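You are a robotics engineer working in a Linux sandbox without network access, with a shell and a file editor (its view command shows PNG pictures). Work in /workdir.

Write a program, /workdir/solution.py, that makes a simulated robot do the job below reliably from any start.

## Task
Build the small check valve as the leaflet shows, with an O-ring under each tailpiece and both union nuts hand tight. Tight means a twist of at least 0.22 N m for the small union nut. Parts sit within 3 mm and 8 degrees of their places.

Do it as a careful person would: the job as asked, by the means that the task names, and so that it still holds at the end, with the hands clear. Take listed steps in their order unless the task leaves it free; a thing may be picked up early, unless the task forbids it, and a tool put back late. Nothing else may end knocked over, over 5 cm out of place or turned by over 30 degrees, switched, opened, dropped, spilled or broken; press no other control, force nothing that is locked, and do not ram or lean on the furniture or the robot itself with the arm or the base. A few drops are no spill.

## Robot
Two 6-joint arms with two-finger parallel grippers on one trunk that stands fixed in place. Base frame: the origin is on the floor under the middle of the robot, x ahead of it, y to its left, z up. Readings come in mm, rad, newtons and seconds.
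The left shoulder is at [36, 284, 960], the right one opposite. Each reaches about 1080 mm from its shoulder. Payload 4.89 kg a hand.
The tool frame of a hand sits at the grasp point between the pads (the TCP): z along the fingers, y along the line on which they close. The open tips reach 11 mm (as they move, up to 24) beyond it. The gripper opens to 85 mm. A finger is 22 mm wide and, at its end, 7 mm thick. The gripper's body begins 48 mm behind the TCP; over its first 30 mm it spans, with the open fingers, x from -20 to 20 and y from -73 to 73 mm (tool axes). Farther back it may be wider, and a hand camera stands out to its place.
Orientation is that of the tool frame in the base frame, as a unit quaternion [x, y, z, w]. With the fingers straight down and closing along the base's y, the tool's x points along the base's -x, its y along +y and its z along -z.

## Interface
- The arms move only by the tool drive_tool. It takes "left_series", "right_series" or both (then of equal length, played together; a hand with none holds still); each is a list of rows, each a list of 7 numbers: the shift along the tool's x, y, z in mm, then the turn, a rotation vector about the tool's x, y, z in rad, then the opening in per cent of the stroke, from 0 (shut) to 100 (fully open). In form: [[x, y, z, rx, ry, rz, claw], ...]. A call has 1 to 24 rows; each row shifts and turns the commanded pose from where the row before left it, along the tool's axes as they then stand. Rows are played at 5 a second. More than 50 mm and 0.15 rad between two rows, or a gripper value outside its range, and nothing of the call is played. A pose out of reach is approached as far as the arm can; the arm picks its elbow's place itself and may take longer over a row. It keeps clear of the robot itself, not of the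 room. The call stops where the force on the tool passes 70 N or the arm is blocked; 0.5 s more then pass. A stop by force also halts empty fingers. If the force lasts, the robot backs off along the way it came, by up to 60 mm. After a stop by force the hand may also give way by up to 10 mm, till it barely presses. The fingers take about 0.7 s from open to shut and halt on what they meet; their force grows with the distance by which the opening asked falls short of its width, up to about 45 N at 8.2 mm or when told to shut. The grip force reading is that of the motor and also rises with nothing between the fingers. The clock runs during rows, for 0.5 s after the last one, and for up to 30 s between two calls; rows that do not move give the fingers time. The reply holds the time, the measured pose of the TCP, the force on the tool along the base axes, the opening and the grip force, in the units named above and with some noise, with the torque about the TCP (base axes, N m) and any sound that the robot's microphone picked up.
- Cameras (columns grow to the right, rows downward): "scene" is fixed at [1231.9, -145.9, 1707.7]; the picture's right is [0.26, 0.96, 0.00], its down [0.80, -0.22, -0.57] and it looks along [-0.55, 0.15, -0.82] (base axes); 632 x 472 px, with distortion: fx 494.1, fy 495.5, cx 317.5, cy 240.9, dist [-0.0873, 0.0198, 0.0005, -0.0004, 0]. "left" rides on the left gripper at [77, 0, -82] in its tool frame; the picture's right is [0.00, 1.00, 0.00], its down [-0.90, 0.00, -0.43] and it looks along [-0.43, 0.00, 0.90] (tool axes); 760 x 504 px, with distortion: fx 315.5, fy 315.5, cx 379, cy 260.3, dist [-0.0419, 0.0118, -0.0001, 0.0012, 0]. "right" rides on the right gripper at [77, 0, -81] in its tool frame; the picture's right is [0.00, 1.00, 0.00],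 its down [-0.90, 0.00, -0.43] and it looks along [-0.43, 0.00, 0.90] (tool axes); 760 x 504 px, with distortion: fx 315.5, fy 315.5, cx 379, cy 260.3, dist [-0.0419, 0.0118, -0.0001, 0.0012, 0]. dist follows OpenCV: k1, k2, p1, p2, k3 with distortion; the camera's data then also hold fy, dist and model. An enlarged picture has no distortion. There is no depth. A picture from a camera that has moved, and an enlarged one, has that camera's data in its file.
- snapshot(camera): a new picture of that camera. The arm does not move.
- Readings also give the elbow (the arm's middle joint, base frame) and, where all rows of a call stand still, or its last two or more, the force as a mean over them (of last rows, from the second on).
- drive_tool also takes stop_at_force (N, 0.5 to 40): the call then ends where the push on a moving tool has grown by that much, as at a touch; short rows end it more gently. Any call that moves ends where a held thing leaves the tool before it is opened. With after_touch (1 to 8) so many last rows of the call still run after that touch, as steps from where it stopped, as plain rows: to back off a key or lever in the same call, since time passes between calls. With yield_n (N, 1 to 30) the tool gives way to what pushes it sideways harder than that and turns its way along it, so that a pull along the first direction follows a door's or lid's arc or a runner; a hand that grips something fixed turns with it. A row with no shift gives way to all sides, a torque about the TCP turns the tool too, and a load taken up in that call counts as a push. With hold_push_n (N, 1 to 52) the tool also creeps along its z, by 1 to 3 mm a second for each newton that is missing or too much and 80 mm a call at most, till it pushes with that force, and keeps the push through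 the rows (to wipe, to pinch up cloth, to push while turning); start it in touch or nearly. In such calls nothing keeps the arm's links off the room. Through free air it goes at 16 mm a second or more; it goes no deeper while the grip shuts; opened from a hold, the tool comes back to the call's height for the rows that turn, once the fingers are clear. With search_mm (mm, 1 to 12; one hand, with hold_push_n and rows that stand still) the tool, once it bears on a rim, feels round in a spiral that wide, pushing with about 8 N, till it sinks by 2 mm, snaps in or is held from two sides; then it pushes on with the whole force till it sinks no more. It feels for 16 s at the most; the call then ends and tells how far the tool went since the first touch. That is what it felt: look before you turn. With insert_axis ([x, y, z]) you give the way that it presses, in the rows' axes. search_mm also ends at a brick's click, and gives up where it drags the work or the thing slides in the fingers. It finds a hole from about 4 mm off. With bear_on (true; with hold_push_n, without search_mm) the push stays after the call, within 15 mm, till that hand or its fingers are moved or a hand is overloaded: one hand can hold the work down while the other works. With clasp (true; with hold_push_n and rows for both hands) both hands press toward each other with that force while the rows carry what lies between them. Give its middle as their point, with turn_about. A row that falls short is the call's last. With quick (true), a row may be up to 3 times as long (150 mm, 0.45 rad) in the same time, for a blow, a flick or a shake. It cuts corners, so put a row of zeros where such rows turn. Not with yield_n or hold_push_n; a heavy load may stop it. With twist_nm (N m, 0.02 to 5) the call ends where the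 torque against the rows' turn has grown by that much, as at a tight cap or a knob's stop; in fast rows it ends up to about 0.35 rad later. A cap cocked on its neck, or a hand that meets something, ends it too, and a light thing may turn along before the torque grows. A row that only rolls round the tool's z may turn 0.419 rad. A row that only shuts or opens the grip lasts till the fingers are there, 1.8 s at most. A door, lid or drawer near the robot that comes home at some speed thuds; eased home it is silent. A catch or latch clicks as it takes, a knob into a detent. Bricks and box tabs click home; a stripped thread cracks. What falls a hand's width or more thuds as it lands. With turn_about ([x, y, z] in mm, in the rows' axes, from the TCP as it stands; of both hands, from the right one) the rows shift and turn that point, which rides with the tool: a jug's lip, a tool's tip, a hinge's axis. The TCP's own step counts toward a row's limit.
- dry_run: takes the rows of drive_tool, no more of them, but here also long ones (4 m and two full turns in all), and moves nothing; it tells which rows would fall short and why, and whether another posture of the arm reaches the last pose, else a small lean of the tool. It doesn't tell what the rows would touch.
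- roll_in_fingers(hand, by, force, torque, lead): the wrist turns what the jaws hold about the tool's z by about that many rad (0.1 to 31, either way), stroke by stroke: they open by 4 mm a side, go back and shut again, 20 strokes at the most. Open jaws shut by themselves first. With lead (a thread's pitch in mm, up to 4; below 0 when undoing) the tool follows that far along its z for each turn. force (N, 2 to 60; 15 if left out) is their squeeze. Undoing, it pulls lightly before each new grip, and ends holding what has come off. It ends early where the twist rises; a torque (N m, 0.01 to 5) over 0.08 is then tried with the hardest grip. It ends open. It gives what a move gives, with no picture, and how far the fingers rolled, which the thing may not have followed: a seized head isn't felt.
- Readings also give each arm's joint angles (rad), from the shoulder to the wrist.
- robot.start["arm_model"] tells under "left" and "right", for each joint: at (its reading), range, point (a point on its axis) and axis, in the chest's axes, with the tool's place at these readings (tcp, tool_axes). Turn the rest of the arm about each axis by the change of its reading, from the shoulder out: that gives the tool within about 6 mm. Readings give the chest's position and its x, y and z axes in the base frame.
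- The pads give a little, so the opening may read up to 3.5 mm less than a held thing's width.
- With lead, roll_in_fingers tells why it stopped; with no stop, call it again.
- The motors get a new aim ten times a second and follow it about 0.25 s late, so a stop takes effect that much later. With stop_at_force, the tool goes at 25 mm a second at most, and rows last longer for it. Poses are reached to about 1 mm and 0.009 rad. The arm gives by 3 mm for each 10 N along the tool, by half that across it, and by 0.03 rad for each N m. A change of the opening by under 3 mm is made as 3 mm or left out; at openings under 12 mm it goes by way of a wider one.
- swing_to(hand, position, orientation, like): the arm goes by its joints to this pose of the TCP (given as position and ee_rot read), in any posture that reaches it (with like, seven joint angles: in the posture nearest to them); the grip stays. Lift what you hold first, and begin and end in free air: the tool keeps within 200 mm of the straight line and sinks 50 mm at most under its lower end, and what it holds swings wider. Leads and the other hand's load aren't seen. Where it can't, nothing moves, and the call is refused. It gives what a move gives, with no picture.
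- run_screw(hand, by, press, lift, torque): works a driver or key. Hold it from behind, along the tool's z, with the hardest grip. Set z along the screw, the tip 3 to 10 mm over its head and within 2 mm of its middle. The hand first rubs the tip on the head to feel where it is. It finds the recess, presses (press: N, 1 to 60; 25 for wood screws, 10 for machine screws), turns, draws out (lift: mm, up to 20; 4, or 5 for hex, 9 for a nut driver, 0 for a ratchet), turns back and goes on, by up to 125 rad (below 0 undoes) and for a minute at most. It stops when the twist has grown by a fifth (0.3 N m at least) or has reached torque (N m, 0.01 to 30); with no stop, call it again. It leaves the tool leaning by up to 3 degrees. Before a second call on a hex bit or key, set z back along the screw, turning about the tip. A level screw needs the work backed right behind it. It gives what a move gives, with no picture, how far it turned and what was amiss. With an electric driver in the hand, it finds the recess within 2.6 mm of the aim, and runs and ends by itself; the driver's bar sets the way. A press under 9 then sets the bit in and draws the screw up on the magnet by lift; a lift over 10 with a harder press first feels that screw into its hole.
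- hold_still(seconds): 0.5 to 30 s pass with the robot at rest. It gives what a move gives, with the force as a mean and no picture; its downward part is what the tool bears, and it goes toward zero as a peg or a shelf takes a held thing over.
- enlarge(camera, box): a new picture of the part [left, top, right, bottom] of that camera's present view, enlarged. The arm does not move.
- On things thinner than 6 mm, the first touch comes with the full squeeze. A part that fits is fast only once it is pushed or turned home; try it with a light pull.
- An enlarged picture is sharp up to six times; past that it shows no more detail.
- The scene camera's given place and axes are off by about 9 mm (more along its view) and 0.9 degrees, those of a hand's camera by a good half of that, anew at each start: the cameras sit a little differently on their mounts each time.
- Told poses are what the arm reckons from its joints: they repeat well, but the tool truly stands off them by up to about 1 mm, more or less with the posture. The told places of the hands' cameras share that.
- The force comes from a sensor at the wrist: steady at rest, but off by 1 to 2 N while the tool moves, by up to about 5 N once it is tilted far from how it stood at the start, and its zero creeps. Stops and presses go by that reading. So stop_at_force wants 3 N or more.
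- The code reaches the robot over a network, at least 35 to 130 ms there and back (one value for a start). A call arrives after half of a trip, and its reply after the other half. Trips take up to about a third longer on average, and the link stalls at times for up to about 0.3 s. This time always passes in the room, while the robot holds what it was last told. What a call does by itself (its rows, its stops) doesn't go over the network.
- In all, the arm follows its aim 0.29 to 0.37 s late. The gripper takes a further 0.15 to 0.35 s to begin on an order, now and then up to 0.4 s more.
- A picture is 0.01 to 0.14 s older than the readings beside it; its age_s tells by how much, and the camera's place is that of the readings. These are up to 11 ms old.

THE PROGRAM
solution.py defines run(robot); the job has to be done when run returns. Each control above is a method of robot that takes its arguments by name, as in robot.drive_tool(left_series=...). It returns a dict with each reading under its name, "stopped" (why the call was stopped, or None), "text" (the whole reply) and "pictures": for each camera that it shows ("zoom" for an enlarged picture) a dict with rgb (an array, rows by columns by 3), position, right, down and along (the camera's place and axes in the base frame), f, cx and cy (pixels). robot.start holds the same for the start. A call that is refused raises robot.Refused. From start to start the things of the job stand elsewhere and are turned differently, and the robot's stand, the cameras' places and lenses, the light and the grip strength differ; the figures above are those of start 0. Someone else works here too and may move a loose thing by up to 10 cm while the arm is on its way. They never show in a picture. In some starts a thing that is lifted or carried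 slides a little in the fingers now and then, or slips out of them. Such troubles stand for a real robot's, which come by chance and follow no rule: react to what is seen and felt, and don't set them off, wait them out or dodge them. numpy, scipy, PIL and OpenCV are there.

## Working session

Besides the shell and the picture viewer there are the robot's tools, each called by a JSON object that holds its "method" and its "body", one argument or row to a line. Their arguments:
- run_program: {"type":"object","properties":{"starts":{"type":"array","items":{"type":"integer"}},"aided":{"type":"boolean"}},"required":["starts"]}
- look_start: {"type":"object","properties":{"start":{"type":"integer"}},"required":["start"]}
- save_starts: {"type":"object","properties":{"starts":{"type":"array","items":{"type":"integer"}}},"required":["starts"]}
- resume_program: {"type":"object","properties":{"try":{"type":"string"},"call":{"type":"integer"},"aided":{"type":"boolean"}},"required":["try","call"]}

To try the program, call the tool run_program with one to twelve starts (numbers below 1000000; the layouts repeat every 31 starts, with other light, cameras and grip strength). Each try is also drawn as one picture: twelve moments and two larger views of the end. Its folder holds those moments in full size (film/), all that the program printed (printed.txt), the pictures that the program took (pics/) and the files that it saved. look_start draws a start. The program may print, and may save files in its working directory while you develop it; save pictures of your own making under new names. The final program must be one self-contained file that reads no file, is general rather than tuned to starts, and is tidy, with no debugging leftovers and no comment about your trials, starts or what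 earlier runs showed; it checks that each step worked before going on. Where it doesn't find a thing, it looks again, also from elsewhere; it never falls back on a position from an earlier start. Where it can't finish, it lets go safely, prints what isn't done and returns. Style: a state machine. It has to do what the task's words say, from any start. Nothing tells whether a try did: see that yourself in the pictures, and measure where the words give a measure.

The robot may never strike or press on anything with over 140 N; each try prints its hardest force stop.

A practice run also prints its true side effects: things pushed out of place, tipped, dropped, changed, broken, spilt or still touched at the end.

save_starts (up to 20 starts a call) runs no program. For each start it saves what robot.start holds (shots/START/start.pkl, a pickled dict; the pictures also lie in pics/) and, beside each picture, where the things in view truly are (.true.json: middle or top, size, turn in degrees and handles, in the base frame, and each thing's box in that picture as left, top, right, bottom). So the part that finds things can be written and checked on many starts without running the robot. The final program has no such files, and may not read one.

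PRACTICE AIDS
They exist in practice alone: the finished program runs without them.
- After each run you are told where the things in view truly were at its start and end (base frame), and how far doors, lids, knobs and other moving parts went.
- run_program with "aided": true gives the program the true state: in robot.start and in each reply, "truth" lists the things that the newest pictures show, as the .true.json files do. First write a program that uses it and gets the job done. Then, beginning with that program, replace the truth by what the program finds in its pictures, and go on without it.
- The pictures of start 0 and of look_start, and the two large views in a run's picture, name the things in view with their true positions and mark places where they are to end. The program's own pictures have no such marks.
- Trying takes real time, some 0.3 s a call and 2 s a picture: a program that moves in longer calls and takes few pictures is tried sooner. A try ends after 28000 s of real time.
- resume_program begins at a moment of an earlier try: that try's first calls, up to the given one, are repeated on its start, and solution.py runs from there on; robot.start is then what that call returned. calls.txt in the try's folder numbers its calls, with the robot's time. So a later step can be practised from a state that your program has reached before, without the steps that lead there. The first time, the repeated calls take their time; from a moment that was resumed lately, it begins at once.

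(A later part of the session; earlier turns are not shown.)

```bash
cd /workdir; cat dev/p4_bench.py; cat dev/p5_survey.py
```

```text
# ---------------------------------------------------------------- the bench, and ways through the air above it

BOARD_HALF, MAT_HALF = vec(280, 95), vec(60, 75)
BOARD_THICKNESS, MAT_THICKNESS, STAND_HEIGHT = 10.0, 1.4, 9.0
RING_STANDS, SEAL_STAND = vec((-235, -40, 0), (-235, 45, 0)), vec(95, -50, 0)
SAMPLE = on_axis((-150, 234, 21), heading(-24 * DEG))       # the ready-built valve that lies by the leaflet
HAND_SPHERES = np.array([(0, -40, -10, 30), (0, 40, -10, 30), (0, -40, -65, 42), (0, 40, -65, 42),
                         (78, 0, -97, 34), (0, 0, -110, 58)], float)
BOX_CORNERS = np.array(list(itertools.product((0, 1), repeat=3)))


def hand_corners(width):
    return hand_boxes(width)[:, BOX_CORNERS, (0, 1, 2)].reshape(-1, 3)


def box_gap(boxes, points):
    """Each point's distance from the nearest box; negative inside."""
    beyond = np.maximum(boxes[:, 0] - points[:, None], points[:, None] - boxes[:, 1])
    return (norm(np.maximum(beyond, 0)) + np.minimum(beyond.max(-1), 0)).min(1)


def hand_gap(tool, width, spheres):
    """How far the hand stays from these spheres, up to 40 mm."""
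    local = tool.local(spheres[:, :3])
    near = (abs(local - (22, 0, -62)) - spheres[:, 3:] < (117, 118, 128)).all(1)
    return (box_gap(hand_boxes(width), local[near]) - spheres[near, 3]).min(initial=40)


def sphere_gap(these, those):
    return (cdist(these[:, :3], those[:, :3]) - these[:, 3:] - those[:, 3]).min(initial=40)


def dots(points):
    return np.c_[points, np.zeros(len(points))]


class Bench:
    """What is known of the work place: the board, the parts on and beside it, and the rest of the clutter."""
    LEAFLET_SIDE = np.array([[(-430, 310, -50), (900, 900, 100)], [(-430, 380, -50), (70, 900, 190)],
                             [(-430, 445, -50), (70, 900, 280)], [(330, 310, -50), (900, 900, 280)]], float)
    STAND = np.array([22 * heading(turn) + STAND_HEIGHT * UP for turn in np.arange(16) * np.pi / 8])
    CROSS = np.array([(x, y, STAND_HEIGHT + 3 * (abs(y) > 20)) for x in range(-8, 9, 2) for y in range(-24, 25, 2)
                      if min(abs(x), abs(y)) <= 4])
    SAMPLE_HULL = SAMPLE.at([(31 if abs(z) < 78 else 21) * heading(turn) + z * UP
                             for z in range(-95, 96, 10) for turn in np.arange(16) * np.pi / 8])

    def __init__(self, board, arms):
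        self.board, self.arms = board, arms
        self.things = []
        unknown = np.mgrid[-330:400:25, -150:300:25, 115:116].reshape(3, -1).T
        self.clutter = self.board.at(unknown[norm((unknown - RING_STANDS.mean(0))[:, :2]) > 110])

    def floor(self, points, margin=0.0):
        """Height of the mat, the board or the table under the points."""
        across = abs(self.board.local(points)[..., :2]) - margin
        on_mat, on_board = (across < MAT_HALF).all(-1), (across < BOARD_HALF).all(-1)
        return self.board.p[2] + MAT_THICKNESS * on_mat - BOARD_THICKNESS * ~on_board

    def headroom(self, points):
        return (points[:, 2] - self.floor(points, 2)).min()

    def hand_headroom(self, tool, width):
        return self.headroom(tool.at(hand_corners(width)))

    def points(self, without=()):
        stands = self.board.at(np.vstack([RING_STANDS, SEAL_STAND])[:, None] + self.STAND).reshape(-1, 3)
        fixed = [self.clutter, self.board.at(self.SAMPLE_HULL)] + [stands] * (not any(thing.kind.flat for thing in without))
        return np.concatenate(fixed + [thing.points for thing in self.things if thing not in without])

    def ledges(self):
        """Points of the raised faces on which an O-ring can lie: its cross-shaped stand and the valve's mouth."""
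        face = [r * heading(turn) for r in (11, 15, 19) for turn in np.arange(32) * np.pi / 16]
        mouths = [thing.mouth.at(face) for thing in self.things if isinstance(thing, Valve)]
        return np.concatenate([*self.board.at(RING_STANDS[:, None] + self.CROSS), *mouths])

    def add(self, thing):
        """Takes note of a part's new place; what the survey saw there was that part."""
        self.things = [thing] + [each for each in self.things if each is not thing]
        gaps = cdist(self.clutter, np.vstack([thing.points, thing.middle])).min(1)
        neighbours = KDTree(self.clutter[gaps > 13]).query_ball_point(self.clutter, 15, return_length=True)
        self.clutter = self.clutter[gaps > np.where(neighbours > 6, 13, 30)]

    def other(self, arm):
        return next(each for each in self.arms if each is not arm)

    def obstacles(self, arm, without=()):
        """All that this arm has to keep clear of, as spheres."""
        other = self.other(arm)
        tool, links = other.spheres(other.q)
        load = tool.at(other.held.points) if other.held else np.zeros((0, 3))
        hand = np.c_[tool.at(HAND_SPHERES[:, :3]), HAND_SPHERES[:, 3]]
        return np.concatenate([dots(self.points(without)), links, hand, dots(load)])

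    def arm_gap(self, arm, q, obstacles):
        """How far the arm's links stay from everything, and its hand from the leaflet's side of the table."""
        tool, links = arm.spheres(q)
        whole = np.r_[links, np.c_[tool.at(HAND_SPHERES[:, :3]), HAND_SPHERES[:, 3]]]
        return min(sphere_gap(links, obstacles), self.headroom(links[:, :3] - links[:, 3:] * UP),
                   (box_gap(self.LEAFLET_SIDE, self.board.local(whole[:, :3])) - whole[:, 3]).min())

    def room(self, arm, q, obstacles):
        """How far the arm, its hand and its load stay from everything at these joint angles, up to 40 mm."""
        tool = arm.chain.forward(q)[0]
        gaps = [hand_gap(tool, arm.spread, obstacles), self.hand_headroom(tool, arm.spread), self.arm_gap(arm, q, obstacles)]
        if arm.held:
            load = tool.at(arm.held.points[::3])
            near = norm(obstacles[:, :3] - load.mean(0)) - obstacles[:, 3] < 130
            gaps += [self.headroom(load), sphere_gap(dots(load), obstacles[near])]
        return min(gaps)

    def access(self, arm, tool, width, back, obstacles):
        """How much room the hand has at this pose and on its way there from that far back; none if out of reach."""
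        q = arm.chain.reach(tool)
        ends = tool.shifted(-back * tool.z), tool.shifted(40 * UP)
        if q is None or abs(q[5]) > 2.8 or any(arm.chain.solve(end, q) is None for end in ends):
            return 0.0
        on_the_way = (hand_gap(tool.shifted(-share * back * tool.z), width, obstacles) for share in (0, 0.5, 1))
        return min(self.arm_gap(arm, q, obstacles) - 1, *on_the_way)

    def clearing_lift(self, arm, q):
        """The turn of the shoulder that lifts hand and load above the tallest part, wherever that may stand."""
        tool = arm.chain.forward(q)[0]
        lowest = tool.p[2] - max(fingertip(arm.spread), arm.held.sag if arm.held else 0)
        tallest = max((thing.points[:, 2].max() for thing in self.things), default=0)
        return max(0, tallest + 10 - lowest) / norm((tool.p - arm.chain.base)[:2])

    def travel(self, arm, pose, q=None):
        """Swings the arm to the pose, lifting it from the shoulder as far as the way needs."""
        start, goal = arm.q, arm.chain.reach(pose) if q is None else q
        if goal is None:
            raise Setback(f"the {arm.side} arm cannot reach {pose.p.round()}")
        obstacles = self.obstacles(arm)
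        wanted = min(20, self.room(arm, start, obstacles) - 2, self.room(arm, goal, obstacles) - 2)
        far = norm((pose.p - arm.pose.p)[:2]) > 90
        best, least_lifts = (-np.inf, None), far * vec(*(self.clearing_lift(arm, end) for end in (start, goal)))
        for lifts in least_lifts + sorted(itertools.product((0, 0.05, 0.1, 0.2, 0.35), repeat=2), key=sum):
            route = [start] + [end - (0, lift, 0, 0, 0, 0) for end, lift in zip((start, goal), lifts) if lift] + [goal]
            least = wanted
            for step in joint_steps(route, 0.04):
                least = min(least, self.room(arm, step, obstacles))
                if least <= best[0]:
                    break
            best = max(best, (least, route), key=first)
            if best[0] >= wanted:
                break
        if best[0] < min(wanted, 3):
            raise Setback(f"the {arm.side} arm has no free way to {pose.p.round()}")
        arm.swing(best[1])

    def viewpoint(self, arm, point, azimuths, slant, distance, bias=0.0, target=None):
        """Moves the camera to a free place that sees the point, as near as may be to the first wish.

        Gives the azimuth taken.
        """
        obstacles, hiding = self.obstacles(arm), self.points([target] if target else ()) - point
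        choices = itertools.product(enumerate(azimuths), (0, -12, 12, 25, 37), (1, 1.3))
        for (_, azimuth), more, farther in sorted(choices, key=lambda c: c[0][0] + abs(c[1]) / 2 + 20 * c[2]):
            pose = arm.aiming(point, azimuth, slant + more * DEG, distance * farther, bias)
            along = hiding @ unit((pose * arm.mount).p - point)
            if target and np.any((along > 25) & (norm(hiding) ** 2 - along ** 2 < 15 ** 2)):
                continue
            q = arm.chain.reach(pose)
            if q is not None and self.room(arm, q, obstacles) > 14:
                self.travel(arm, pose, q)
                arm.rest(1)
                return azimuth
        raise NoView(f"the {arm.side} camera has no place from which to see {point.round()}")

    def park(self, arm):
        """Takes the arm up and out to its own side."""
        if not arm.parked:
            self.travel(arm, arm.chain.forward(arm.home)[0], arm.home)

    def make_way_for(self, arm):
        self.park(self.other(arm))


def round_about(azimuth, step=20 * DEG, count=9):
    """Azimuths in the order of their distance from the given one."""
    return [azimuth + step * k for k in sorted(range(1 - count, count + 1), key=abs)]


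def find_board(views):
    """The plywood board's top face, known by its colour round the dark mat. Gives (merit, pose)."""
    grid = np.dstack(np.meshgrid(np.arange(200, 1300, 4.0), np.arange(-500, 500, 4.0)))
    around = np.dstack(np.meshgrid(np.arange(-80, 81), np.arange(-45, 46))) * 4.0
    found = []
    for height in range(730, 820, 10):
        points = np.dstack([grid, np.full(grid.shape[:2], height)])
        wood = np.zeros(grid.shape[:2], np.float32)
        for view in views:
            red, green, blue = np.moveaxis(view.colours(view.project(points)), -1, 0)
            warm = np.clip(((np.minimum(red, 1.3 * green) - blue) / (red + blue + 20) - 0.15) * 12, -1, 1)
            wood += warm * view.shows(points) / len(views)
        for yaw in np.arange(-20, 21, 2) * DEG:
            local = abs(around @ rot(UP * yaw)[:2, :2])
            board, mat, border = ((local < half).all(-1) for half in (BOARD_HALF, MAT_HALF, BOARD_HALF + 30))
            stencil = ((2.0 * (board & ~mat) - border) / border.sum()).astype(np.float32)
            _, merit, _, (column, row) = cv2.minMaxLoc(cv2.matchTemplate(wood, stencil, cv2.TM_CCORR))
            found.append((merit, Pose(points[row + 45, column + 80], rot(UP * yaw))))
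    return max(found, key=first)


# ---------------------------------------------------------------- the survey: finding everything in wide pictures

def refine_board(board, views):
    """Draws the outline of the mat, and then the far edges of the board too, onto those of the pictures."""
    def rectangle(half, height):
        corners = np.c_[half * ((1, 1), (-1, 1), (-1, -1), (1, -1), (1, 1)), np.full(5, height)]
        sides = list(itertools.pairwise(corners))
        return (np.concatenate([np.linspace(a, b, 32)[1:-1] for a, b in sides]),
                np.repeat([unit(b - a) for a, b in sides], 30, 0))

    def moved(x):
        return Pose(board.p + x[:3], rot(UP * x[3] / 200) @ board.R)

    mat, plywood = (*rectangle(MAT_HALF, MAT_THICKNESS), darkness), (*rectangle(BOARD_HALF, 0), warmth)
    for reach, outlines in ((16, [mat]), (8, [mat]), (5, [mat, plywood]), (3, [mat, plywood]), (2, [mat, plywood])):
        slopes, misses = [], []
        for view, (points, ways, tint) in itertools.product(views, outlines):
            far = ((points - board.local(view.camera.p)) * np.cross(ways, UP)).sum(1) > 0
            used = view.shows(board.at(points)) & (far | (tint is darkness))
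            if used.any():
                pixels = view.project(board.at(points[used]))
                normals = unit(view.project(board.at((points + ways)[used])) - pixels)[:, ::-1] * (-1, 1)
                misses.append(view.nearest_edges(pixels, normals, reach, tint)[0])
                shifts = [view.project(moved(x).at(points[used])) - pixels for x in np.eye(4)]
                swell = np.tile([tint is darkness, tint is warmth], (len(pixels), 1))
                slopes.append(np.c_[(np.array(shifts) * normals).sum(2).T, swell])
        slopes, misses = np.concatenate(slopes), np.concatenate(misses)
        board = moved(least_squares(lambda x: slopes @ x - misses, np.zeros(6), loss="cauchy", f_scale=reach / 4).x)
    return board


class Sheet:
    """A picture laid flat on a level grid over the work place. Places are in the board's frame."""
    CELL, LEVEL, TILE = 1.5, 10.0, 40
    LOW, COUNT = vec(-450, -270), (640, 440)

    def __init__(self, view, board):
        points = board.at(self.places(np.dstack(np.meshgrid(*map(np.arange, self.COUNT))), self.LEVEL))
        self.eye = board.local(view.camera.p)
        shown = cv2.erode(view.shows(points[2::4, 2::4]).astype(np.float32), np.ones((3, 3)))
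        self.shown = cv2.resize(shown, self.COUNT)
        self.image = view.colours(view.project(points))
        self._maps = {}

    @classmethod
    def places(cls, cells, heights):
        return np.concatenate([cls.LOW + cls.CELL * cells, np.broadcast_to(heights, cells.shape[:-1])[..., None]], -1)

    def cells(self, points):
        """Where the points show on the sheet, as column + j * row."""
        flat = self.eye + (points - self.eye) * (self.LEVEL - self.eye[2]) / (points[..., 2:] - self.eye[2])
        return (flat[..., :2] - self.LOW) @ (1, 1j) / self.CELL

    def edges(self, tint):
        """Edge directions as complex numbers, as long as the edge is clear; doubled angles without a tint."""
        if tint not in self._maps:
            image = tint(self.image) if tint else self.image
            slopes = (cv2.Sobel(image, -1, 1, 0) + 1j * cv2.Sobel(image, -1, 0, 1)) / 8
            ways = -slopes if tint else (slopes ** 2).sum(2)
            ways *= self.shown / (abs(ways) + (6 if tint else 16))
            real, imaginary = (cv2.GaussianBlur(part.astype(np.float32), (0, 0), 0.6) for part in (ways.real, ways.imag))
            self._maps[tint] = (real + 1j * imaginary).astype(np.complex64)
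        return self._maps[tint]

    def raised(self, image, height, back=False):
        """An image on this sheet as it lies on the grid at another height, or the other way round."""
        origin, step = self.cells(self.places(vec((0, 0), (1, 1)), height))
        scale, origin = (step - origin).real, origin * image.shape[1] / self.COUNT[0]
        flags = cv2.INTER_LINEAR | (0 if back else cv2.WARP_INVERSE_MAP)
        return cv2.warpAffine(image, vec((scale, 0, origin.real), (0, scale, origin.imag)), image.shape[1::-1], flags=flags)

    def coloured(self, colour):
        if colour not in self._maps:
            self._maps[colour] = has_colour(self.image, colour) * self.shown
        return self._maps[colour]

    def agreement(self, shape, pose, steps):
        """Whether the part shows, and how well edges and colour agree with it, for a square of shifts by whole cells."""
        def gather(image, spots):
            columns, rows = (np.clip(np.round(each).astype(int) - steps // 2, 0, count - steps)
                             for each, count in zip((spots.real, spots.imag), self.COUNT))
            return sliding_window_view(image, (steps, steps))[rows, columns]

        points, ways, outs = shape.sketch(pose.local(self.eye))
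        cells, along, inside = self.cells(pose.at([points, points + 0.1 * ways, points - 1.5 * unit(outs)]))
        shown = gather(self.shown, cells[::5]).mean(0)
        if not shown.any():
            return np.zeros((3, steps, steps))
        normals = 1j * (along - cells) / abs(along - cells)
        normals = normals * np.sign((normals.conj() * (cells - inside)).real) if shape.tint else normals ** 2
        edges = np.einsum("i,ijk", normals.conj().astype(np.complex64), gather(self.edges(shape.tint), cells)).real
        colour = gather(self.coloured(shape.colour), inside[::3]).mean(0)
        if shape.clear:
            outside = cells + 3 * normals
            colour = np.maximum(colour - gather(self.coloured(shape.colour), outside[::3]).mean(0), 0)
        return shown, edges / len(points), colour


def relief(groups):
    """Points of the edges on which both hands' sheets agree, and agree better than elsewhere on their sight lines."""
    sheets, heights, volume = sum(groups, []), np.arange(-12, 135, 3.0), []
    layers = {sheet: np.dstack([sheet.edges(darkness).real, sheet.edges(darkness).imag, sheet.shown]) for sheet in sheets}
    for height in heights:
        left, right = (sum(sheet.raised(layers[sheet], height) for sheet in group) for group in groups)
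        pairs = left * right
        agreement = (pairs[..., 0] + pairs[..., 1]) / np.maximum(pairs[..., 2], 3)
        volume.append(cv2.GaussianBlur(agreement, (0, 0), 2)[::2, ::2] - height / 3000)
    votes = np.zeros_like(volume)
    for sheet in sheets:
        best = np.max([sheet.raised(layer, height, back=True) for layer, height in zip(volume, heights)], 0)
        votes += [layer > 0.93 * sheet.raised(best, height) for layer, height in zip(volume, heights)]
    levels, rows, columns = np.nonzero((votes >= len(sheets) - 1) & (np.array(volume) > 0.08))
    return Sheet.places(2 * np.c_[columns, rows], heights[levels])


def leaning(angle, count):
    return [np.cos(angle) * UP + np.sin(angle) * heading(2 * np.pi * k / count) for k in range(count)]


class Survey:
    """Wide pictures of the work place from both hands, and the search for parts in them."""

    def __init__(self, bench, groups):
        boards = [refine_board(bench.board, group) for group in groups]
        between = boards[0].toward(boards[1], 0.5)
        self.bench, bench.board = bench, between.shifted(UP * (bench.board.p[2] - between.p[2]))
        sheets = [[Sheet(view, board) for view in group] for group, board in zip(groups, boards)]
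        self.sheets, self.relief = sum(sheets, []), relief(sheets)
        self.relief = self.relief[(abs(self.relief[:, :2] - (30, 50)) < (420, 250)).all(1)]
        self.rise = bench.board.p[2] + self.relief[:, 2] - bench.floor(bench.board.at(self.relief), 4)

    def clutter(self):
        """Points of what stands up from the floor. Stray ones are left out, the more strictly on the board's side."""
        points = self.relief[self.rise > 8]
        neighbours = KDTree(points).query_ball_point(points, 20, return_length=True)
        return self.bench.board.at(points[neighbours >= np.where(points[:, 1] > BOARD_HALF[1] + 5, 10, 60)])

    def merit(self, shape, pose, steps):
        """Moves the pose (board's frame) by up to half that many cells to where it suits best. Gives (merit, pose)."""
        shown, edges, colour = np.sum([sheet.agreement(shape, pose, steps) for sheet in self.sheets], 0)
        merits = (edges / np.maximum(shown, 2.5) + 0.15) * np.sqrt(colour / np.maximum(shown, 2.5))
        row, column = np.unravel_index(merits.argmax(), merits.shape)
        return merits.max(), pose.shifted(Sheet.CELL * vec(column - steps // 2, row - steps // 2, 0))

    def polish(self, shape, pose):
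        pose = self.merit(shape, pose, 12)[1]
        turns = vec(-5, 0, 5) * DEG if abs(pose.z[2]) < 0.5 else [0]
        return max((self.merit(shape, pose.turned(rot(UP * turn), pose.at(shape.middle)), 6) for turn in turns), key=first)

    def bonus(self, thing, pose):
        """What the purple barrel adds to the merit of a valve with white caps."""
        return 0 if thing.figure is thing.kind else self.merit(thing.shape, pose, 6)[0]

    def tiles(self, shape):
        """Middles of the squares in which this part may lie, by its colour or by edges above the floor."""
        if shape.colour in ("purple", "orange"):
            votes = sum(sheet.raised(sheet.coloured(shape.colour), 15) for sheet in self.sheets)
            spots = Sheet.places(np.argwhere(votes > 1.9)[:, ::-1], 0)
        else:
            spots = self.relief[self.rise > min(shape.height - 8, 5)]
        size = Sheet.TILE * Sheet.CELL
        squares, counts = np.unique(np.concatenate([(spots[:, :2] + shift) // size for shift in (-8, 8)]), axis=0,
                                    return_counts=True)
        middles = np.c_[(squares + 0.5) * size, 0 * counts][counts > 3]
        return middles[(abs(middles[:, :2] - (30, 50)) < (430, 260)).all(1)]

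    def candidates(self, thing, axes, count=6):
        """The best places, well apart, for the part resting with one of these axes: (merit, pose)."""
        shape, board, found, best = thing.figure.shape, self.bench.board, [], []
        for middle in self.tiles(shape):
            inside, near = (self.bench.floor(board.at(middle), margin) >= board.p[2] for margin in (-45, 45))
            floors = {-BOARD_THICKNESS: not inside, 0.5: near, STAND_HEIGHT: near and shape.height < STAND_HEIGHT}
            for axis, floor in itertools.product(axes, filter(floors.get, floors)):
                on_edge = 0.1 < abs(axis[2]) < 0.99
                if not on_edge or (near and floor < 0):
                    pose = on_axis(middle - axis * shape.middle[2], axis)
                    pose = pose.shifted(UP * (floor - pose.at(thing.hull)[:, 2].min()))
                    found.append(self.merit(shape, pose, Sheet.TILE))
        found = [self.polish(shape, pose) for _, pose in sorted(found, key=first)[-40:]]
        found = [(merit + self.bonus(thing, pose), pose) for merit, pose in found]
        for merit, pose in sorted(found, key=first, reverse=True):
            in_sample = (abs(SAMPLE.local(pose.at(shape.middle))) < (26, 26, 96)).all()
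            if not in_sample and all(norm((board * pose).at(shape.middle) - other.at(shape.middle)) > 18 for _, other in best):
                best.append((merit, board * pose))
        return best[:count]
```

```bash
cd /workdir; cat dev/p6_parts.py
```

```text
# ---------------------------------------------------------------- the parts of the job

@dataclass(frozen=True, eq=False)
class Kind:
    """A sort of part: how it looks, how it is held and how it goes onto the valve."""
    name: str
    shape: Shape
    merit: float            # of a true sighting in the survey
    share: float            # the least share of its edges that a close look must find
    hold: float             # height on the part at which the pads take it
    depth: float            # how far the fingertips reach past that point
    width: float            # the opening at which the pads meet it
    wide: float             # the opening before and after
    shut: float = 0.0       # the opening asked for to hold it
    wall: float = 0.0       # how far off its axis it is held
    seat: float = 0.0       # height of its foot over the valve's mouth when it is in place
    entry: tuple = ()       # lowest and highest such height at which it may be let go
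    press: tuple = ()       # the opening with which it is pressed home, and the forces to try
    face: tuple = ()        # (radius, height) of a circle on it that shows its colour when it is in place
    ends: tuple = ()        # (radius, height) of the circles on its foot and on its head, the bore first

    @property
    def flat(self):
        return self.shape.height < 6

    def fills(self, opening):
        """Whether fingers that have shut to this opening can be holding the part."""
        return (self.shut or self.width - 2) - 2 < opening < 2 * self.shape.radius + 6


BODY_OUTLINE = [(10.5, 0), (19.8, 0), (19.8, 3), (21, 4.5), (21, 12.5), (19.8, 14), (19.8, 17.5, 0.9), (18.3, 17.5, 0.3),
                (18.3, 22, 0.3), (24, 22, 2), (24, 82, 2), (18.3, 82, 0.3), (18.3, 86.5, 0.3), (19.8, 86.5, 0.9),
                (19.8, 90), (21, 91.5), (21, 99.5), (19.8, 101), (19.8, 104), (15.6, 104), (15.6, 21, 0.3),
                (14.4, 21, 0.3), (14.4, 22), (10.5, 22)]
INLET, OUTLET = ([bore, (16.05, 0), (19.83, 0), (20.27, -0.6)] for bore in ((15.67, -0.65), (10.5, 0)))
INLET_UP = Kind("body", Shape("purple", BODY_OUTLINE, tint=purpleness, clear=True),
                merit=0.45, share=0.2, hold=70, depth=12, width=48.6, wide=64, ends=(OUTLET, INLET))
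OUTLET_UP = replace(INLET_UP, ends=(INLET, OUTLET),
                    shape=Shape("purple", [(r, 104 - z, *fillet) for r, z, *fillet in BODY_OUTLINE[::-1]], tint=purpleness,
                                clear=True))
CAGE = Kind("cage", Shape("grey", band(10.45, 13.92, 0, 5.5), band(6.95, 13.92, 24, 27), band(12.05, 13.92, 45, 50)),
            merit=0.58, share=0.4, hold=44, depth=6, width=28, wide=42, seat=-82, entry=(-35, -20),
            face=(13, 50), ends=([(10.45, 0), (13.92, 0)], [(12.05, 0), (13.92, 0)]))
BALL = Kind("ball", Shape("orange", [(0, 0), (11.5, 0, 11.5), (11.5, 23, 11.5), (0, 23)], tint=redness, sphere=True),
            merit=0.72, share=0.5, hold=11.5, depth=3.5, width=23, wide=38, seat=-57.3, entry=(-6.5, 8),
            face=(4, 22.3))
SEAL = Kind("seat seal", Shape("black", band(9.46, 13.92, 0, 5.3, 1.3), tint=darkness),
            merit=0.82, share=0.5, hold=2.65, depth=2.15, width=27.8, wide=38, shut=23.5, seat=-32, entry=(-2, 2),
            face=(11.7, 5.3))
CARRIER = Kind("carrier", Shape("white", [(10.55, 0), (14.3, 0), (15.22, 1.3), (15.22, 26.85), (10.55, 26.85)]),
               merit=0.93, share=0.55, hold=22, depth=6, width=30.5, wide=44, seat=-26.6, entry=(-14, -7),
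               face=(13, 26.85), press=(0, (25, 38, 50)))
O_RING = Kind("O-ring", Shape("black", band(16.7, 19.32, 0, 2.62, 1.31), tint=darkness),
              merit=0.74, share=0.5, hold=1.31, depth=2.6, width=5.5, wide=12, wall=16, seat=-1.5, entry=(0.5, 5),
              face=(18, 1.5), press=(28, (15, 25, 36)))
TAILPIECE = Kind("tailpiece", Shape("white", [(10.5, 0), (20, 0), (20, 4.7), (17, 4.7), (17, 27), (13.9, 27), (13.5, 7),
                                              (10.5, 7)]),
                 merit=0.77, share=0.55, hold=17, depth=7, width=34.6, wide=52, seat=0, entry=(-3, 3),
                 face=(18.6, 4.7))
NUT = Kind("union nut", Shape("white", [(22, 0), (25, 0), (25, 24, 2.4), (17.95, 24), (17.95, 19.2), (22, 19.2)]),
           merit=0.8, share=0.55, hold=13, depth=8, width=51.8, wide=64, seat=-3.7, entry=(-7, -1.5),
           face=(21, 24))
INSIDE, CAPS = [CAGE, BALL, SEAL, CARRIER], [TAILPIECE, NUT]
LEAFLET = INSIDE + 2 * [O_RING, *CAPS]
THREAD_LEAD, NUT_HOME, TIGHT = 3.0, -13.7, 0.22


@dataclass(eq=False)
class Thing:
    """A part, or the valve with what is fitted to it. While it is held, its pose is in the tool's frame."""
    kind: Kind
    pose: Pose = None
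    fitted: list = field(default_factory=list)

    @property
    def shape(self):
        return self.kind.shape

    @property
    def figure(self):
        """The kind as which it shows in pictures."""
        return self.kind

    @property
    def hull(self):
        return np.concatenate([self.shape.hull] + [part.points for part in self.fitted])

    @property
    def points(self):
        return self.pose.at(self.hull)

    @property
    def middle(self):
        return self.pose.at(self.shape.middle)

    @property
    def sag(self):
        """How far below the TCP it would hang if it swung round in the fingers."""
        return norm(self.points[:, ::2]).max()

    @property
    def tilt(self):
        return angle_between(self.pose.z, UP)


@functools.cache
def assembly(body, caps):
    """The body with these caps on it, each given as (kind, height of its foot, 1 or -1 for the way it points)."""
    outlines = [[(r, height + way * z, *fillet) for r, z, *fillet in kind.shape.outlines[0][::way]]
                for kind, height, way in caps]
    return replace(body, shape=Shape("white or purple", *body.shape.outlines, *outlines), merit=1.0, share=0.36)


class Valve(Thing):
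    """The body with its parts. Its z points to the end that is being worked on, the mouth."""

    @property
    def figure(self):
        caps = [(part.kind, round(part.pose.p[2], 1), round(part.pose.z[2])) for part in self.fitted if part.kind in CAPS]
        return assembly(self.kind, tuple(caps)) if caps else self.kind

    @property
    def mouth(self):
        return self.pose.shifted(self.pose.z * self.shape.height)

    def seat(self, height):
        """The pose, in the valve's frame, of a part whose foot is that far over the mouth."""
        return on_axis((self.shape.height + height) * UP, UP)

    def cap(self):
        """The tailpiece or nut that is uppermost on the mouth, if there is one."""
        return next((part for part in reversed(self.fitted) if part.kind in CAPS and part.pose.z[2] > 0), None)

    def change_ends(self):
        flip = self.shape.flip
        self.kind, self.pose = OUTLET_UP if self.kind is INLET_UP else INLET_UP, self.pose * flip
        for part in self.fitted:
            part.pose = flip * part.pose


class Missing(Setback):
    """A part is not where it was thought to be."""

    def __init__(self, thing):
        super().__init__(f"no {thing.kind.name} is at {thing.middle.round()}")
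        self.kind, self.place = thing.kind, thing.middle


def grasps(kind):
    """Tool poses in the part's frame that take hold of it, each with its lean from the part's axis and its drawback."""
    leans = np.outer((1, -1), (8, 15, 25, 35, 45, 52, 60, 75, 90, 120, 135)).ravel()
    holds = [(1, 0), (0.55, 0), (0.55, 0.2), (1, 0.2), (1, -0.2)]
    for lean, (depth, shift) in itertools.product(np.r_[0, [] if kind.flat else leans] * DEG, holds):
        if shift and (abs(lean) < 40 * DEG or kind is BALL):
            continue
        height = (kind.hold - kind.shape.middle[2]) * np.cos(lean) + shift * kind.shape.height * abs(np.sin(lean))
        for turn in np.arange(24) * 15 * DEG:
            R = rot(UP * turn) @ rot(Y * lean) @ tool_down(0 * UP, 0).R
            point = kind.shape.middle + height * UP + R[:, 2] * (depth * kind.depth - fingertip(kind.width))
            yield abs(lean), 14 * (1 - depth) + 60 * abs(shift), Pose(point, R)
```

```bash
cd /workdir; cat dev/p7_hands.py
```

```text
# ---------------------------------------------------------------- looking closely, picking up and putting down

DIRECT_LEAN = 16 * DEG


def calibrate(bench, arm):
    """Finds how the camera really sits on the hand, from several views of the O-rings. Gives the board's shift."""
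    stands = bench.board.at(RING_STANDS + STAND_HEIGHT * UP)
    middle, side, seen = stands.mean(0), 1.4 * arm.outward, []
    for azimuth, slant, distance in ((0, 25, 330), (-side, 25, 235), (0, 49, 260), (0, -8, 250), (side, 25, 235), (0, 26, 168)):
        pose = arm.aiming(middle, azimuth, slant * DEG, distance)
        if arm.chain.reach(pose) is not None:
            bench.travel(arm, pose)
            arm.rest(1)
            view = arm.look(middle, 72)
            for index, stand in enumerate(stands):
                share, ring = locate(O_RING.shape, view, on_axis(stand, UP), 14, range(-21, 22, 7), firmness=(0.003, 1e3))
                if share > 0.6:
                    seen.append((view.tool, view.camera.local(ring.p), index))

    def mount(x):
        return CAMERA_MOUNT * Pose(x[:3], rot(x[3:6] / 200))

    def misses(x):
        rings, rows = stands + x[6:].reshape(2, 3), [0.01 * x]
        for tool, sighting, index in seen:
            miss = (tool * mount(x)).local(rings[index]) - sighting
            rows.append(miss - 0.6 * unit(sighting) * (miss @ unit(sighting)))
        return np.concatenate(rows)

    best = least_squares(misses, np.zeros(12), loss="soft_l1", f_scale=0.3)
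    if len(seen) < 6 or best.fun[12:].std() > 0.4:
        raise Setback(f"the {arm.side} camera does not see the O-rings well enough")
    arm.mount = mount(best.x)
    return np.median([(tool * arm.mount).at(sighting) - stands[index] for tool, sighting, index in seen], axis=0)


def two_views(bench, arm, thing, point, radius, slant, distance, bias=0.0):
    """Enlarged pictures of the surroundings of a point on the thing, from two sides."""
    def look_from(azimuths):
        try:
            azimuth = bench.viewpoint(arm, point, azimuths, slant, distance, bias, thing)
        except NoView:
            azimuth = bench.viewpoint(arm, point, azimuths, slant, distance, bias)
        return azimuth, arm.look(point, radius)

    facing = arm.facing(point)
    way = np.sign(wrapped(arm.yaw - facing)) or 1
    taken, view = look_from(round_about(facing + way))
    others = [azimuth for azimuth in round_about(taken - 2 * way) if abs(wrapped(azimuth - taken)) > 0.6]
    return [view, look_from(others)[1]]


def inspect(bench, arm, thing):
    """Measures a loose part from near by, and makes sure of its kind and of which end is which."""
    shape = thing.figure.shape
    views = two_views(bench, arm, thing, thing.middle, shape.size / 2 + 12, 27 * DEG, 230)
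    guesses = [thing.pose]
    if 0.1 < thing.tilt < 1:
        guesses.append(thing.pose.turned(turn_onto(thing.pose.z, UP), thing.middle))
    found = [measure(shape, views, guess, 10) for guess in guesses]
    if thing.kind in (CARRIER, *CAPS) or (thing.figure is not thing.kind and thing.tilt > 1):
        share, pose = measure(shape, views, max(found, key=first)[1] * shape.flip, 3)
        found.append((share + 0.08 * round(pose.z[2]), pose))
    share, pose = max(found, key=first)
    if share < thing.figure.share:
        raise Missing(thing)
    thing.pose = pose
    if thing.fitted and thing.tilt > 1:
        turn_to_ball(thing, views)
    bench.add(thing)
    if thing.kind.ends and not thing.fitted:
        tell_ends(bench, arm, thing)


def turn_to_ball(valve, views):
    """Turns the pose of a lying valve round if its ball, which stays on the inlet's side, shows on the other."""
    if len({part.kind for part in valve.fitted}) > 1 and norm(valve.figure.shape.middle - valve.shape.middle) < 3:
        inward = np.arange(3, 18)[:, None] * valve.pose.z * (1 if valve.kind is INLET_UP else -1)
        here, there = (sum(redness(view.colours(view.project(valve.middle + side))).sum() for view in views)
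                       for side in (inward, -inward))
        if there > here:
            valve.pose = valve.pose * valve.shape.flip


def tell_ends(bench, arm, thing):
    """Looks into the end that shows best, and turns the pose round if that end has the other one's bore."""
    toward = 2 * UP - heading(arm.facing(thing.middle))
    ends = thing.pose * Pose(0 * UP, thing.shape.flip.R), thing.pose.shifted(thing.shape.height * thing.pose.z)
    index, lying = int(ends[1].z @ toward > 0), abs(thing.pose.z[2]) < 0.5

    def face(end):
        azimuths = round_about(bearing(-end.z), count=4) if lying else round_about(arm.yaw)
        bench.viewpoint(arm, end.p, azimuths, (40 if lying else 20) * DEG, 210, target=thing)
        return end

    try:
        end = face(ends[index])
    except NoView:
        if not lying:
            raise
        index = 1 - index
        end = face(ends[index])
    view = arm.look(end.p, 28)
    merits = [find_circles([view], circles[:1], end, 3)[0] for circles in thing.kind.ends]
    if max(merits) < 0.5:
        raise Missing(thing)
    if np.argmax(merits) != index:
        thing.pose = thing.pose * thing.shape.flip


def shows_colour(kind, views, pose):
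    """The share of the part's upper face that has its colour, if it lay at this pose."""
    radius, height = kind.face
    points = pose.at(np.array([radius * heading(turn) + height * UP for turn in np.arange(48) * np.pi / 24]))
    colours = np.concatenate([view.colours(view.project(points))[view.shows(points)] for view in views])
    right = has_colour(colours, kind.shape.colour)
    if kind.shape.colour in ("grey", "black"):
        right &= (purpleness(colours) < 35) & ~has_colour(colours, "orange")
    return right.sum() / max(len(right), 12)


def find_at_seat(kind, views, seat):
    """Looks for the part at and about its seat. Gives its pose, or None, and whether that is in place.

    What goes inside may still hang high or aslant: the carrier only comes flush once all under it is home.
    """
    if kind is O_RING and shows_colour(kind, views, seat) > 0.8:
        return seat, True
    shape, best = kind.shape, (0, None)
    heights, rise, tilt = ((0, 8, 16), 19, 28 * DEG) if kind in INSIDE else ((0, -5, -10), 3, 8 * DEG)
    guesses = [seat.shifted(height * UP) for height in heights]
    guesses += [seat.shifted(2 * UP).turned(turn_onto(UP, axis), seat.p) for axis in leaning(18 * DEG, 8)]
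    for share, pose in (measure(shape, views, guess, 6) for guess in guesses):
        if share > 0.75 * kind.share and shows_colour(kind, views, pose) > 0.6:
            miss = pose.at(shape.middle) - seat.at(shape.middle)
            if kind is not O_RING and norm(miss[:2]) < 3 and miss[2] < rise and angle_between(pose.z, UP) < tilt:
                return pose, True
            best = max(best, (share, pose), key=first)
    return best[1], False


def stand_off(tool, thing, width):
    """How far back from its hold the hand is well clear of the part."""
    return fingertip(width) - tool.local(thing.points)[:, 2].min() + 22


def upright_frame(bench, thing):
    """The part's frame, turned about its axis to line up with the board or, if the part leans, with the slope."""
    return Pose(thing.pose.p, axes_from(thing.pose.z, bench.board.R[:, 0] if abs(thing.pose.z[2]) > 0.998 else UP))


def plan_pinch(bench, arm, ring):
    """The best hold on a ring's wall. Where the wall stands free, a leaning hand reaches farther past it."""
    kind, frame, tip = ring.kind, upright_frame(bench, ring), fingertip(ring.kind.wide)
    obstacles, under = dots(bench.points([ring])), np.r_[bench.points([ring]), bench.ledges()]
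    facing, options = heading(arm.facing(ring.middle)), []
    for step, lean in itertools.product(range(24), vec(0, 10, -10, 20, -20) * DEG):
        R = frame.R @ rot(UP * step * 15 * DEG) @ rot(X * np.pi * (frame.z[2] > 0))
        tool = Pose(ring.middle + kind.wall * R[:, 1], R @ rot(X * lean))
        tool = tool.shifted(-tip * tool.z)
        x, y, z = tool.local(under).T
        swept = (abs(x) < 12.5) & (abs(y) < kind.wide / 2 + 7)
        depth = min(kind.depth, (z[swept] - tip).min(initial=9), bench.hand_headroom(tool, kind.wide))
        tilt = angle_between(tool.z, -UP) / DEG
        if depth > -0.5 and tilt < 60:
            cost = 12 * (kind.depth - depth) + 0.2 * (abs(lean) / DEG + tilt) + 2 * tool.R[:, 0] @ facing + 30 * (step % 2)
            options.append((cost, abs(lean), tool.shifted(depth * tool.z)))
    for cost, lean, tool in sorted(options, key=first):
        if bench.access(arm, tool.shifted(-6 * tool.z), kind.wide, 25, obstacles) > 2:
            return cost, lean, tool
    return np.inf, None, None


def plan_grasp(bench, arm, thing):
    """The best hold that this arm can take: along the part's axis if it can, with room. Gives (cost, lean, pose)."""
    if thing.kind.wall:
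        return plan_pinch(bench, arm, thing)
    kind, frame, own, foot = thing.kind, upright_frame(bench, thing), dots(thing.points), thing.hull[:, 2].min()
    obstacles, facing, options = dots(bench.points([thing])), heading(arm.facing(thing.middle)), []
    for lean, drawback, grasp in grasps(kind):
        tool = frame * grasp
        tilt = angle_between(tool.z, -UP) / DEG
        askew = 40 * abs(tool.R[2, 1])
        lowest = min(grasp.at(hand_corners(kind.width))[:, 2].min(), grasp.at(-242 * UP)[2] - 75)
        awkward = 50 * (lowest < foot + 1 and not kind.flat) + 2 * max(0, tilt - 40)
        if tilt < 75:
            options.append((lean / DEG + drawback + awkward + askew + 2 * tool.R[:, 0] @ facing, lean, tool))
    best = (np.inf, None, None)
    for cost, lean, tool in sorted(options, key=first):
        if cost >= best[0]:
            break
        if hand_gap(tool, kind.wide, own) < 1.5 or (bench.hand_headroom(tool, kind.width) < 1.2 and not kind.flat):
            continue
        room = bench.access(arm, tool, kind.wide, stand_off(tool, thing, kind.wide), obstacles)
        if room > 2:
            best = min(best, (cost + 2.5 * max(0, 14 - room), lean, tool), key=first)
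    return best


def sight(arm, shape, guess):
    """The pose of a part between or just before the fingers, or None if it does not show there."""
    slack = max(0, shape.height / 2 - 30)
    near = guess.at(shape.middle + UP * np.clip((guess.local(arm.pose.p) - shape.middle)[2], -slack, slack))
    view = arm.look(near, min(shape.size / 2 + 8, 48))
    share, pose = locate(shape, view, guess, 7)
    for tilt in (0, 0.2, -0.2) if share < 0.5 else ():
        other_share, other = locate(shape, view, guess.turned(rot(tilt * arm.pose.R[:, 1]), near), 11, (-8, 0, 8))
        if other_share > share + 0.05:
            share, pose = other_share, other
    return on_axis(pose.p, pose.z) if share > 0.4 else None


def measure_hold(arm):
    """Measures how the part sits in the fingers, the valve only if it is held by a cap. Tells whether it is there."""
    thing = arm.held
    if isinstance(thing, Valve):
        seen = thing.cap() and thing.pose.z[2] < -0.7 and sight(arm, thing.figure.shape, arm.pose * thing.pose)
        if seen:
            thing.pose = arm.pose.inverse() * seen
        return True
    squash = np.diag([1, min(1, arm.width / thing.kind.width) if thing.kind.shut else 1, 1])
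    seen = sight(arm, thing.shape, arm.pose * thing.pose.turned(squash, thing.middle))
    if seen:
        thing.pose = arm.pose.inverse() * seen
    return bool(seen)


def check_hold(arm):
    """Makes sure that the part is still in the fingers, and how it sits there."""
    kind = arm.held.kind
    gripped = kind.fills(arm.width)
    if not (gripped and measure_hold(arm)):
        if kind.shut or not gripped:
            arm.held = None
        raise Setback(f"the {kind.name} does not sit properly in the fingers")


def take_hold(bench, arm, thing, shut):
    """Shuts the fingers on the part at its known place."""
    arm.grip(shut)
    if not thing.kind.fills(arm.width):
        raise Missing(thing)
    bench.things = [each for each in bench.things if each is not thing]
    arm.held, thing.pose = thing, arm.pose.inverse() * thing.pose


def hand_over(giver, taker):
    """Shuts the taker's fingers on what the giver holds, so that the giver may let go."""
    thing = giver.held
    taker.grip(0)
    if not thing.kind.fills(taker.width):
        raise Setback(f"the {taker.side} hand has no hold of the {thing.kind.name}")
    giver.held, taker.held, thing.pose = None, thing, taker.pose.inverse() * giver.pose * thing.pose


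def pick(bench, arm, thing):
    """Picks up a part that has just been measured. Gives the lean of the hold."""
    kind, shape = thing.kind, thing.figure.shape
    _, lean, tool = plan_grasp(bench, arm, thing)
    if tool is None:
        raise Setback(f"the {arm.side} hand cannot get at the {kind.name}")
    back = stand_off(tool, thing, kind.wide)
    bench.travel(arm, tool.shifted(-back * tool.z))
    arm.rest(1)
    share, seen = locate(shape, arm.look(thing.middle, shape.size / 2 + 8), thing.pose, 4, firmness=(1, 10))
    if share < 0.5 * kind.share or norm(seen.at(shape.middle) - thing.middle) > 3 + shape.size / 25:
        raise Missing(thing)
    arm.move(tool.shifted((16 - back) * tool.z), speed=60, exact=True)
    on_ledge = kind.wall and not lean and fingertip(kind.wide) - tool.local(thing.middle)[2] < 1.8
    grounded = on_ledge or (kind.flat and bench.hand_headroom(tool, kind.wide) < 2)
    deeper = 3 if grounded else 1 if kind.wall else 0
    touched = arm.feel(tool.shifted(deeper * tool.z), 10 if deeper else 20, 3 if kind.flat else 7)
    if touched and (tool.p - arm.pose.p) @ tool.z > 2.5:
        raise Setback(f"the fingers met something on their way to the {kind.name}")
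    if grounded and kind.wall:
        arm.push(15, 4)
        arm.opening = kind.shut
        arm.push(15, 7)
        arm.ease(15)
    elif touched and not kind.wall:
        arm.move(arm.pose.shifted(-0.4 * tool.z))
    take_hold(bench, arm, thing, kind.shut)
    arm.move(arm.pose.shifted(35 * UP), speed=60)
    check_hold(arm)
    return lean


def resting_places(bench, thing):
    """Flat places on the board, the roomiest and handiest first; for the valve, those on the mat."""
    local = np.mgrid[-190:191:10, -70:71:10, 0:1].reshape(3, -1).T
    on_mat = (abs(local[:, :2]) < MAT_HALF - 28).all(1)
    off_mat = (abs(local[:, :2]) > MAT_HALF + thing.shape.radius + 3).any(1)
    places, others = bench.board.at(local), bench.points([thing])
    room = (cdist(places[:, :2], others[:, :2]) - 0.4 * (others[:, 2] - bench.board.p[2])).min(1)
    left, right = (norm((places - arm.chain.base)[:, :2]) - Arm.REACH + 20 for arm in bench.arms)
    needed = left if isinstance(thing, Valve) else np.minimum(left, right)
    merit = np.minimum(room, 90) - 0.4 * (np.maximum(left, 0) + np.maximum(right, 0)) - 200 * (needed > 12)
    merit += 100 * on_mat * isinstance(thing, Valve) - 0.02 * norm(local)
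    chosen = []
    for index in np.argsort(-merit):
        if (on_mat[index] or off_mat[index]) and all(norm(places[index] - place) > 18 for place in chosen):
            chosen.append(places[index])
    return chosen[:25]


def plan_rest(bench, arm):
    """The tool's pose that stands the held part on a free place, or else lays it there."""
    thing, obstacles = arm.held, bench.obstacles(arm)
    places = resting_places(bench, thing)
    for pitches, wanted in itertools.product(((0,), (np.pi / 2, -np.pi / 2)), (12, 4)):
        for place, pitch in itertools.product(places, pitches):
            for yaw in round_about(arm.facing(place) + np.pi * (pitch > 0)):
                tool = arm.placing(0 * UP, yaw, pitch)
                tool = tool.shifted(place - tool.at(thing.middle))
                tool = tool.shifted(UP * (0.2 - bench.headroom(tool.at(thing.points))))
                if tool.z[2] > -0.2 or bench.hand_headroom(tool, arm.width) < (-8 if thing.kind in (BALL, SEAL, O_RING) else 1):
                    continue
                back = stand_off(Pose(0 * UP, np.eye(3)), thing, thing.kind.wide)
                if (sphere_gap(dots(tool.at(thing.points[::3])), obstacles) > wanted
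                        and bench.access(arm, tool, thing.kind.wide, back, obstacles) > wanted):
                    return tool
    raise Setback(f"there is no place to put the {thing.kind.name} down")


def let_go(arm):
    """Opens the fingers and draws them back off the part. Gives the part."""
    thing, arm.held = arm.held, None
    thing.pose = arm.pose * thing.pose
    arm.grip(thing.kind.wide)
    arm.move(arm.pose.shifted(-stand_off(arm.pose, thing, arm.width) * arm.pose.z), speed=80)
    return thing


def shed_ring(arm):
    """Opens the fingers; if the ring clings to the inner one, keeps it over its place till it has slid off."""
    ring, place = arm.held, arm.pose * arm.held.pose
    arm.move(arm.pose.shifted(UP * (0.5 if ring.kind.fills(arm.width) else 4)))
    arm.grip(ring.kind.wide)
    for _ in range(5):
        arm.move(arm.pose.shifted(8 * UP), speed=20)
        clinging, view = arm.pose * ring.pose.shifted(-3.3 * Y), arm.look(place.p, 38)
        share, seen = max((locate(ring.shape, view, guess, 6) for guess in (place, clinging)), key=first)
        if share < 0.7 or norm(seen.p - clinging.p) > 4:
            return
        arm.move(arm.pose.shifted((place.p - seen.p) * (1, 1, 0) - 8 * UP), speed=20, exact=True)
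        arm.rest(48)


def put_down(bench, arm):
    """Sets the held part down, allowing for how it has shifted in the fingers on the way."""
    tool, planned = plan_rest(bench, arm), arm.held.pose
    bench.travel(arm, tool.shifted(25 * UP))
    measure_hold(arm)
    R = turn_onto(arm.held.pose.z, planned.z)
    tool = tool * Pose(planned.p - R @ arm.held.pose.p, R)
    arm.move(tool.shifted(20 * UP))
    arm.feel(tool.shifted(-8 * UP), 10, 4)
    bench.add(let_go(arm))


def free_hand(bench, arm):
    """Puts down whatever the hand holds, at worst right where it is; else opens the hand and backs away."""
    if arm.held and arm.held.kind.fills(arm.width):
        arm.follow([arm.pose.shifted(35 * UP)], 60)
        try:
            put_down(bench, arm)
        except Setback:
            arm.feel(arm.pose.shifted(-400 * UP), 25, 5)
    if not arm.parked:
        arm.held = None
        arm.grip(arm.width + 14)
        arm.follow([arm.pose.shifted(-60 * arm.pose.z)], 80)
    for _ in range(3):
        try:
            return bench.park(arm)
        except Setback:
            arm.follow([arm.pose.shifted(70 * UP)], 80)
```

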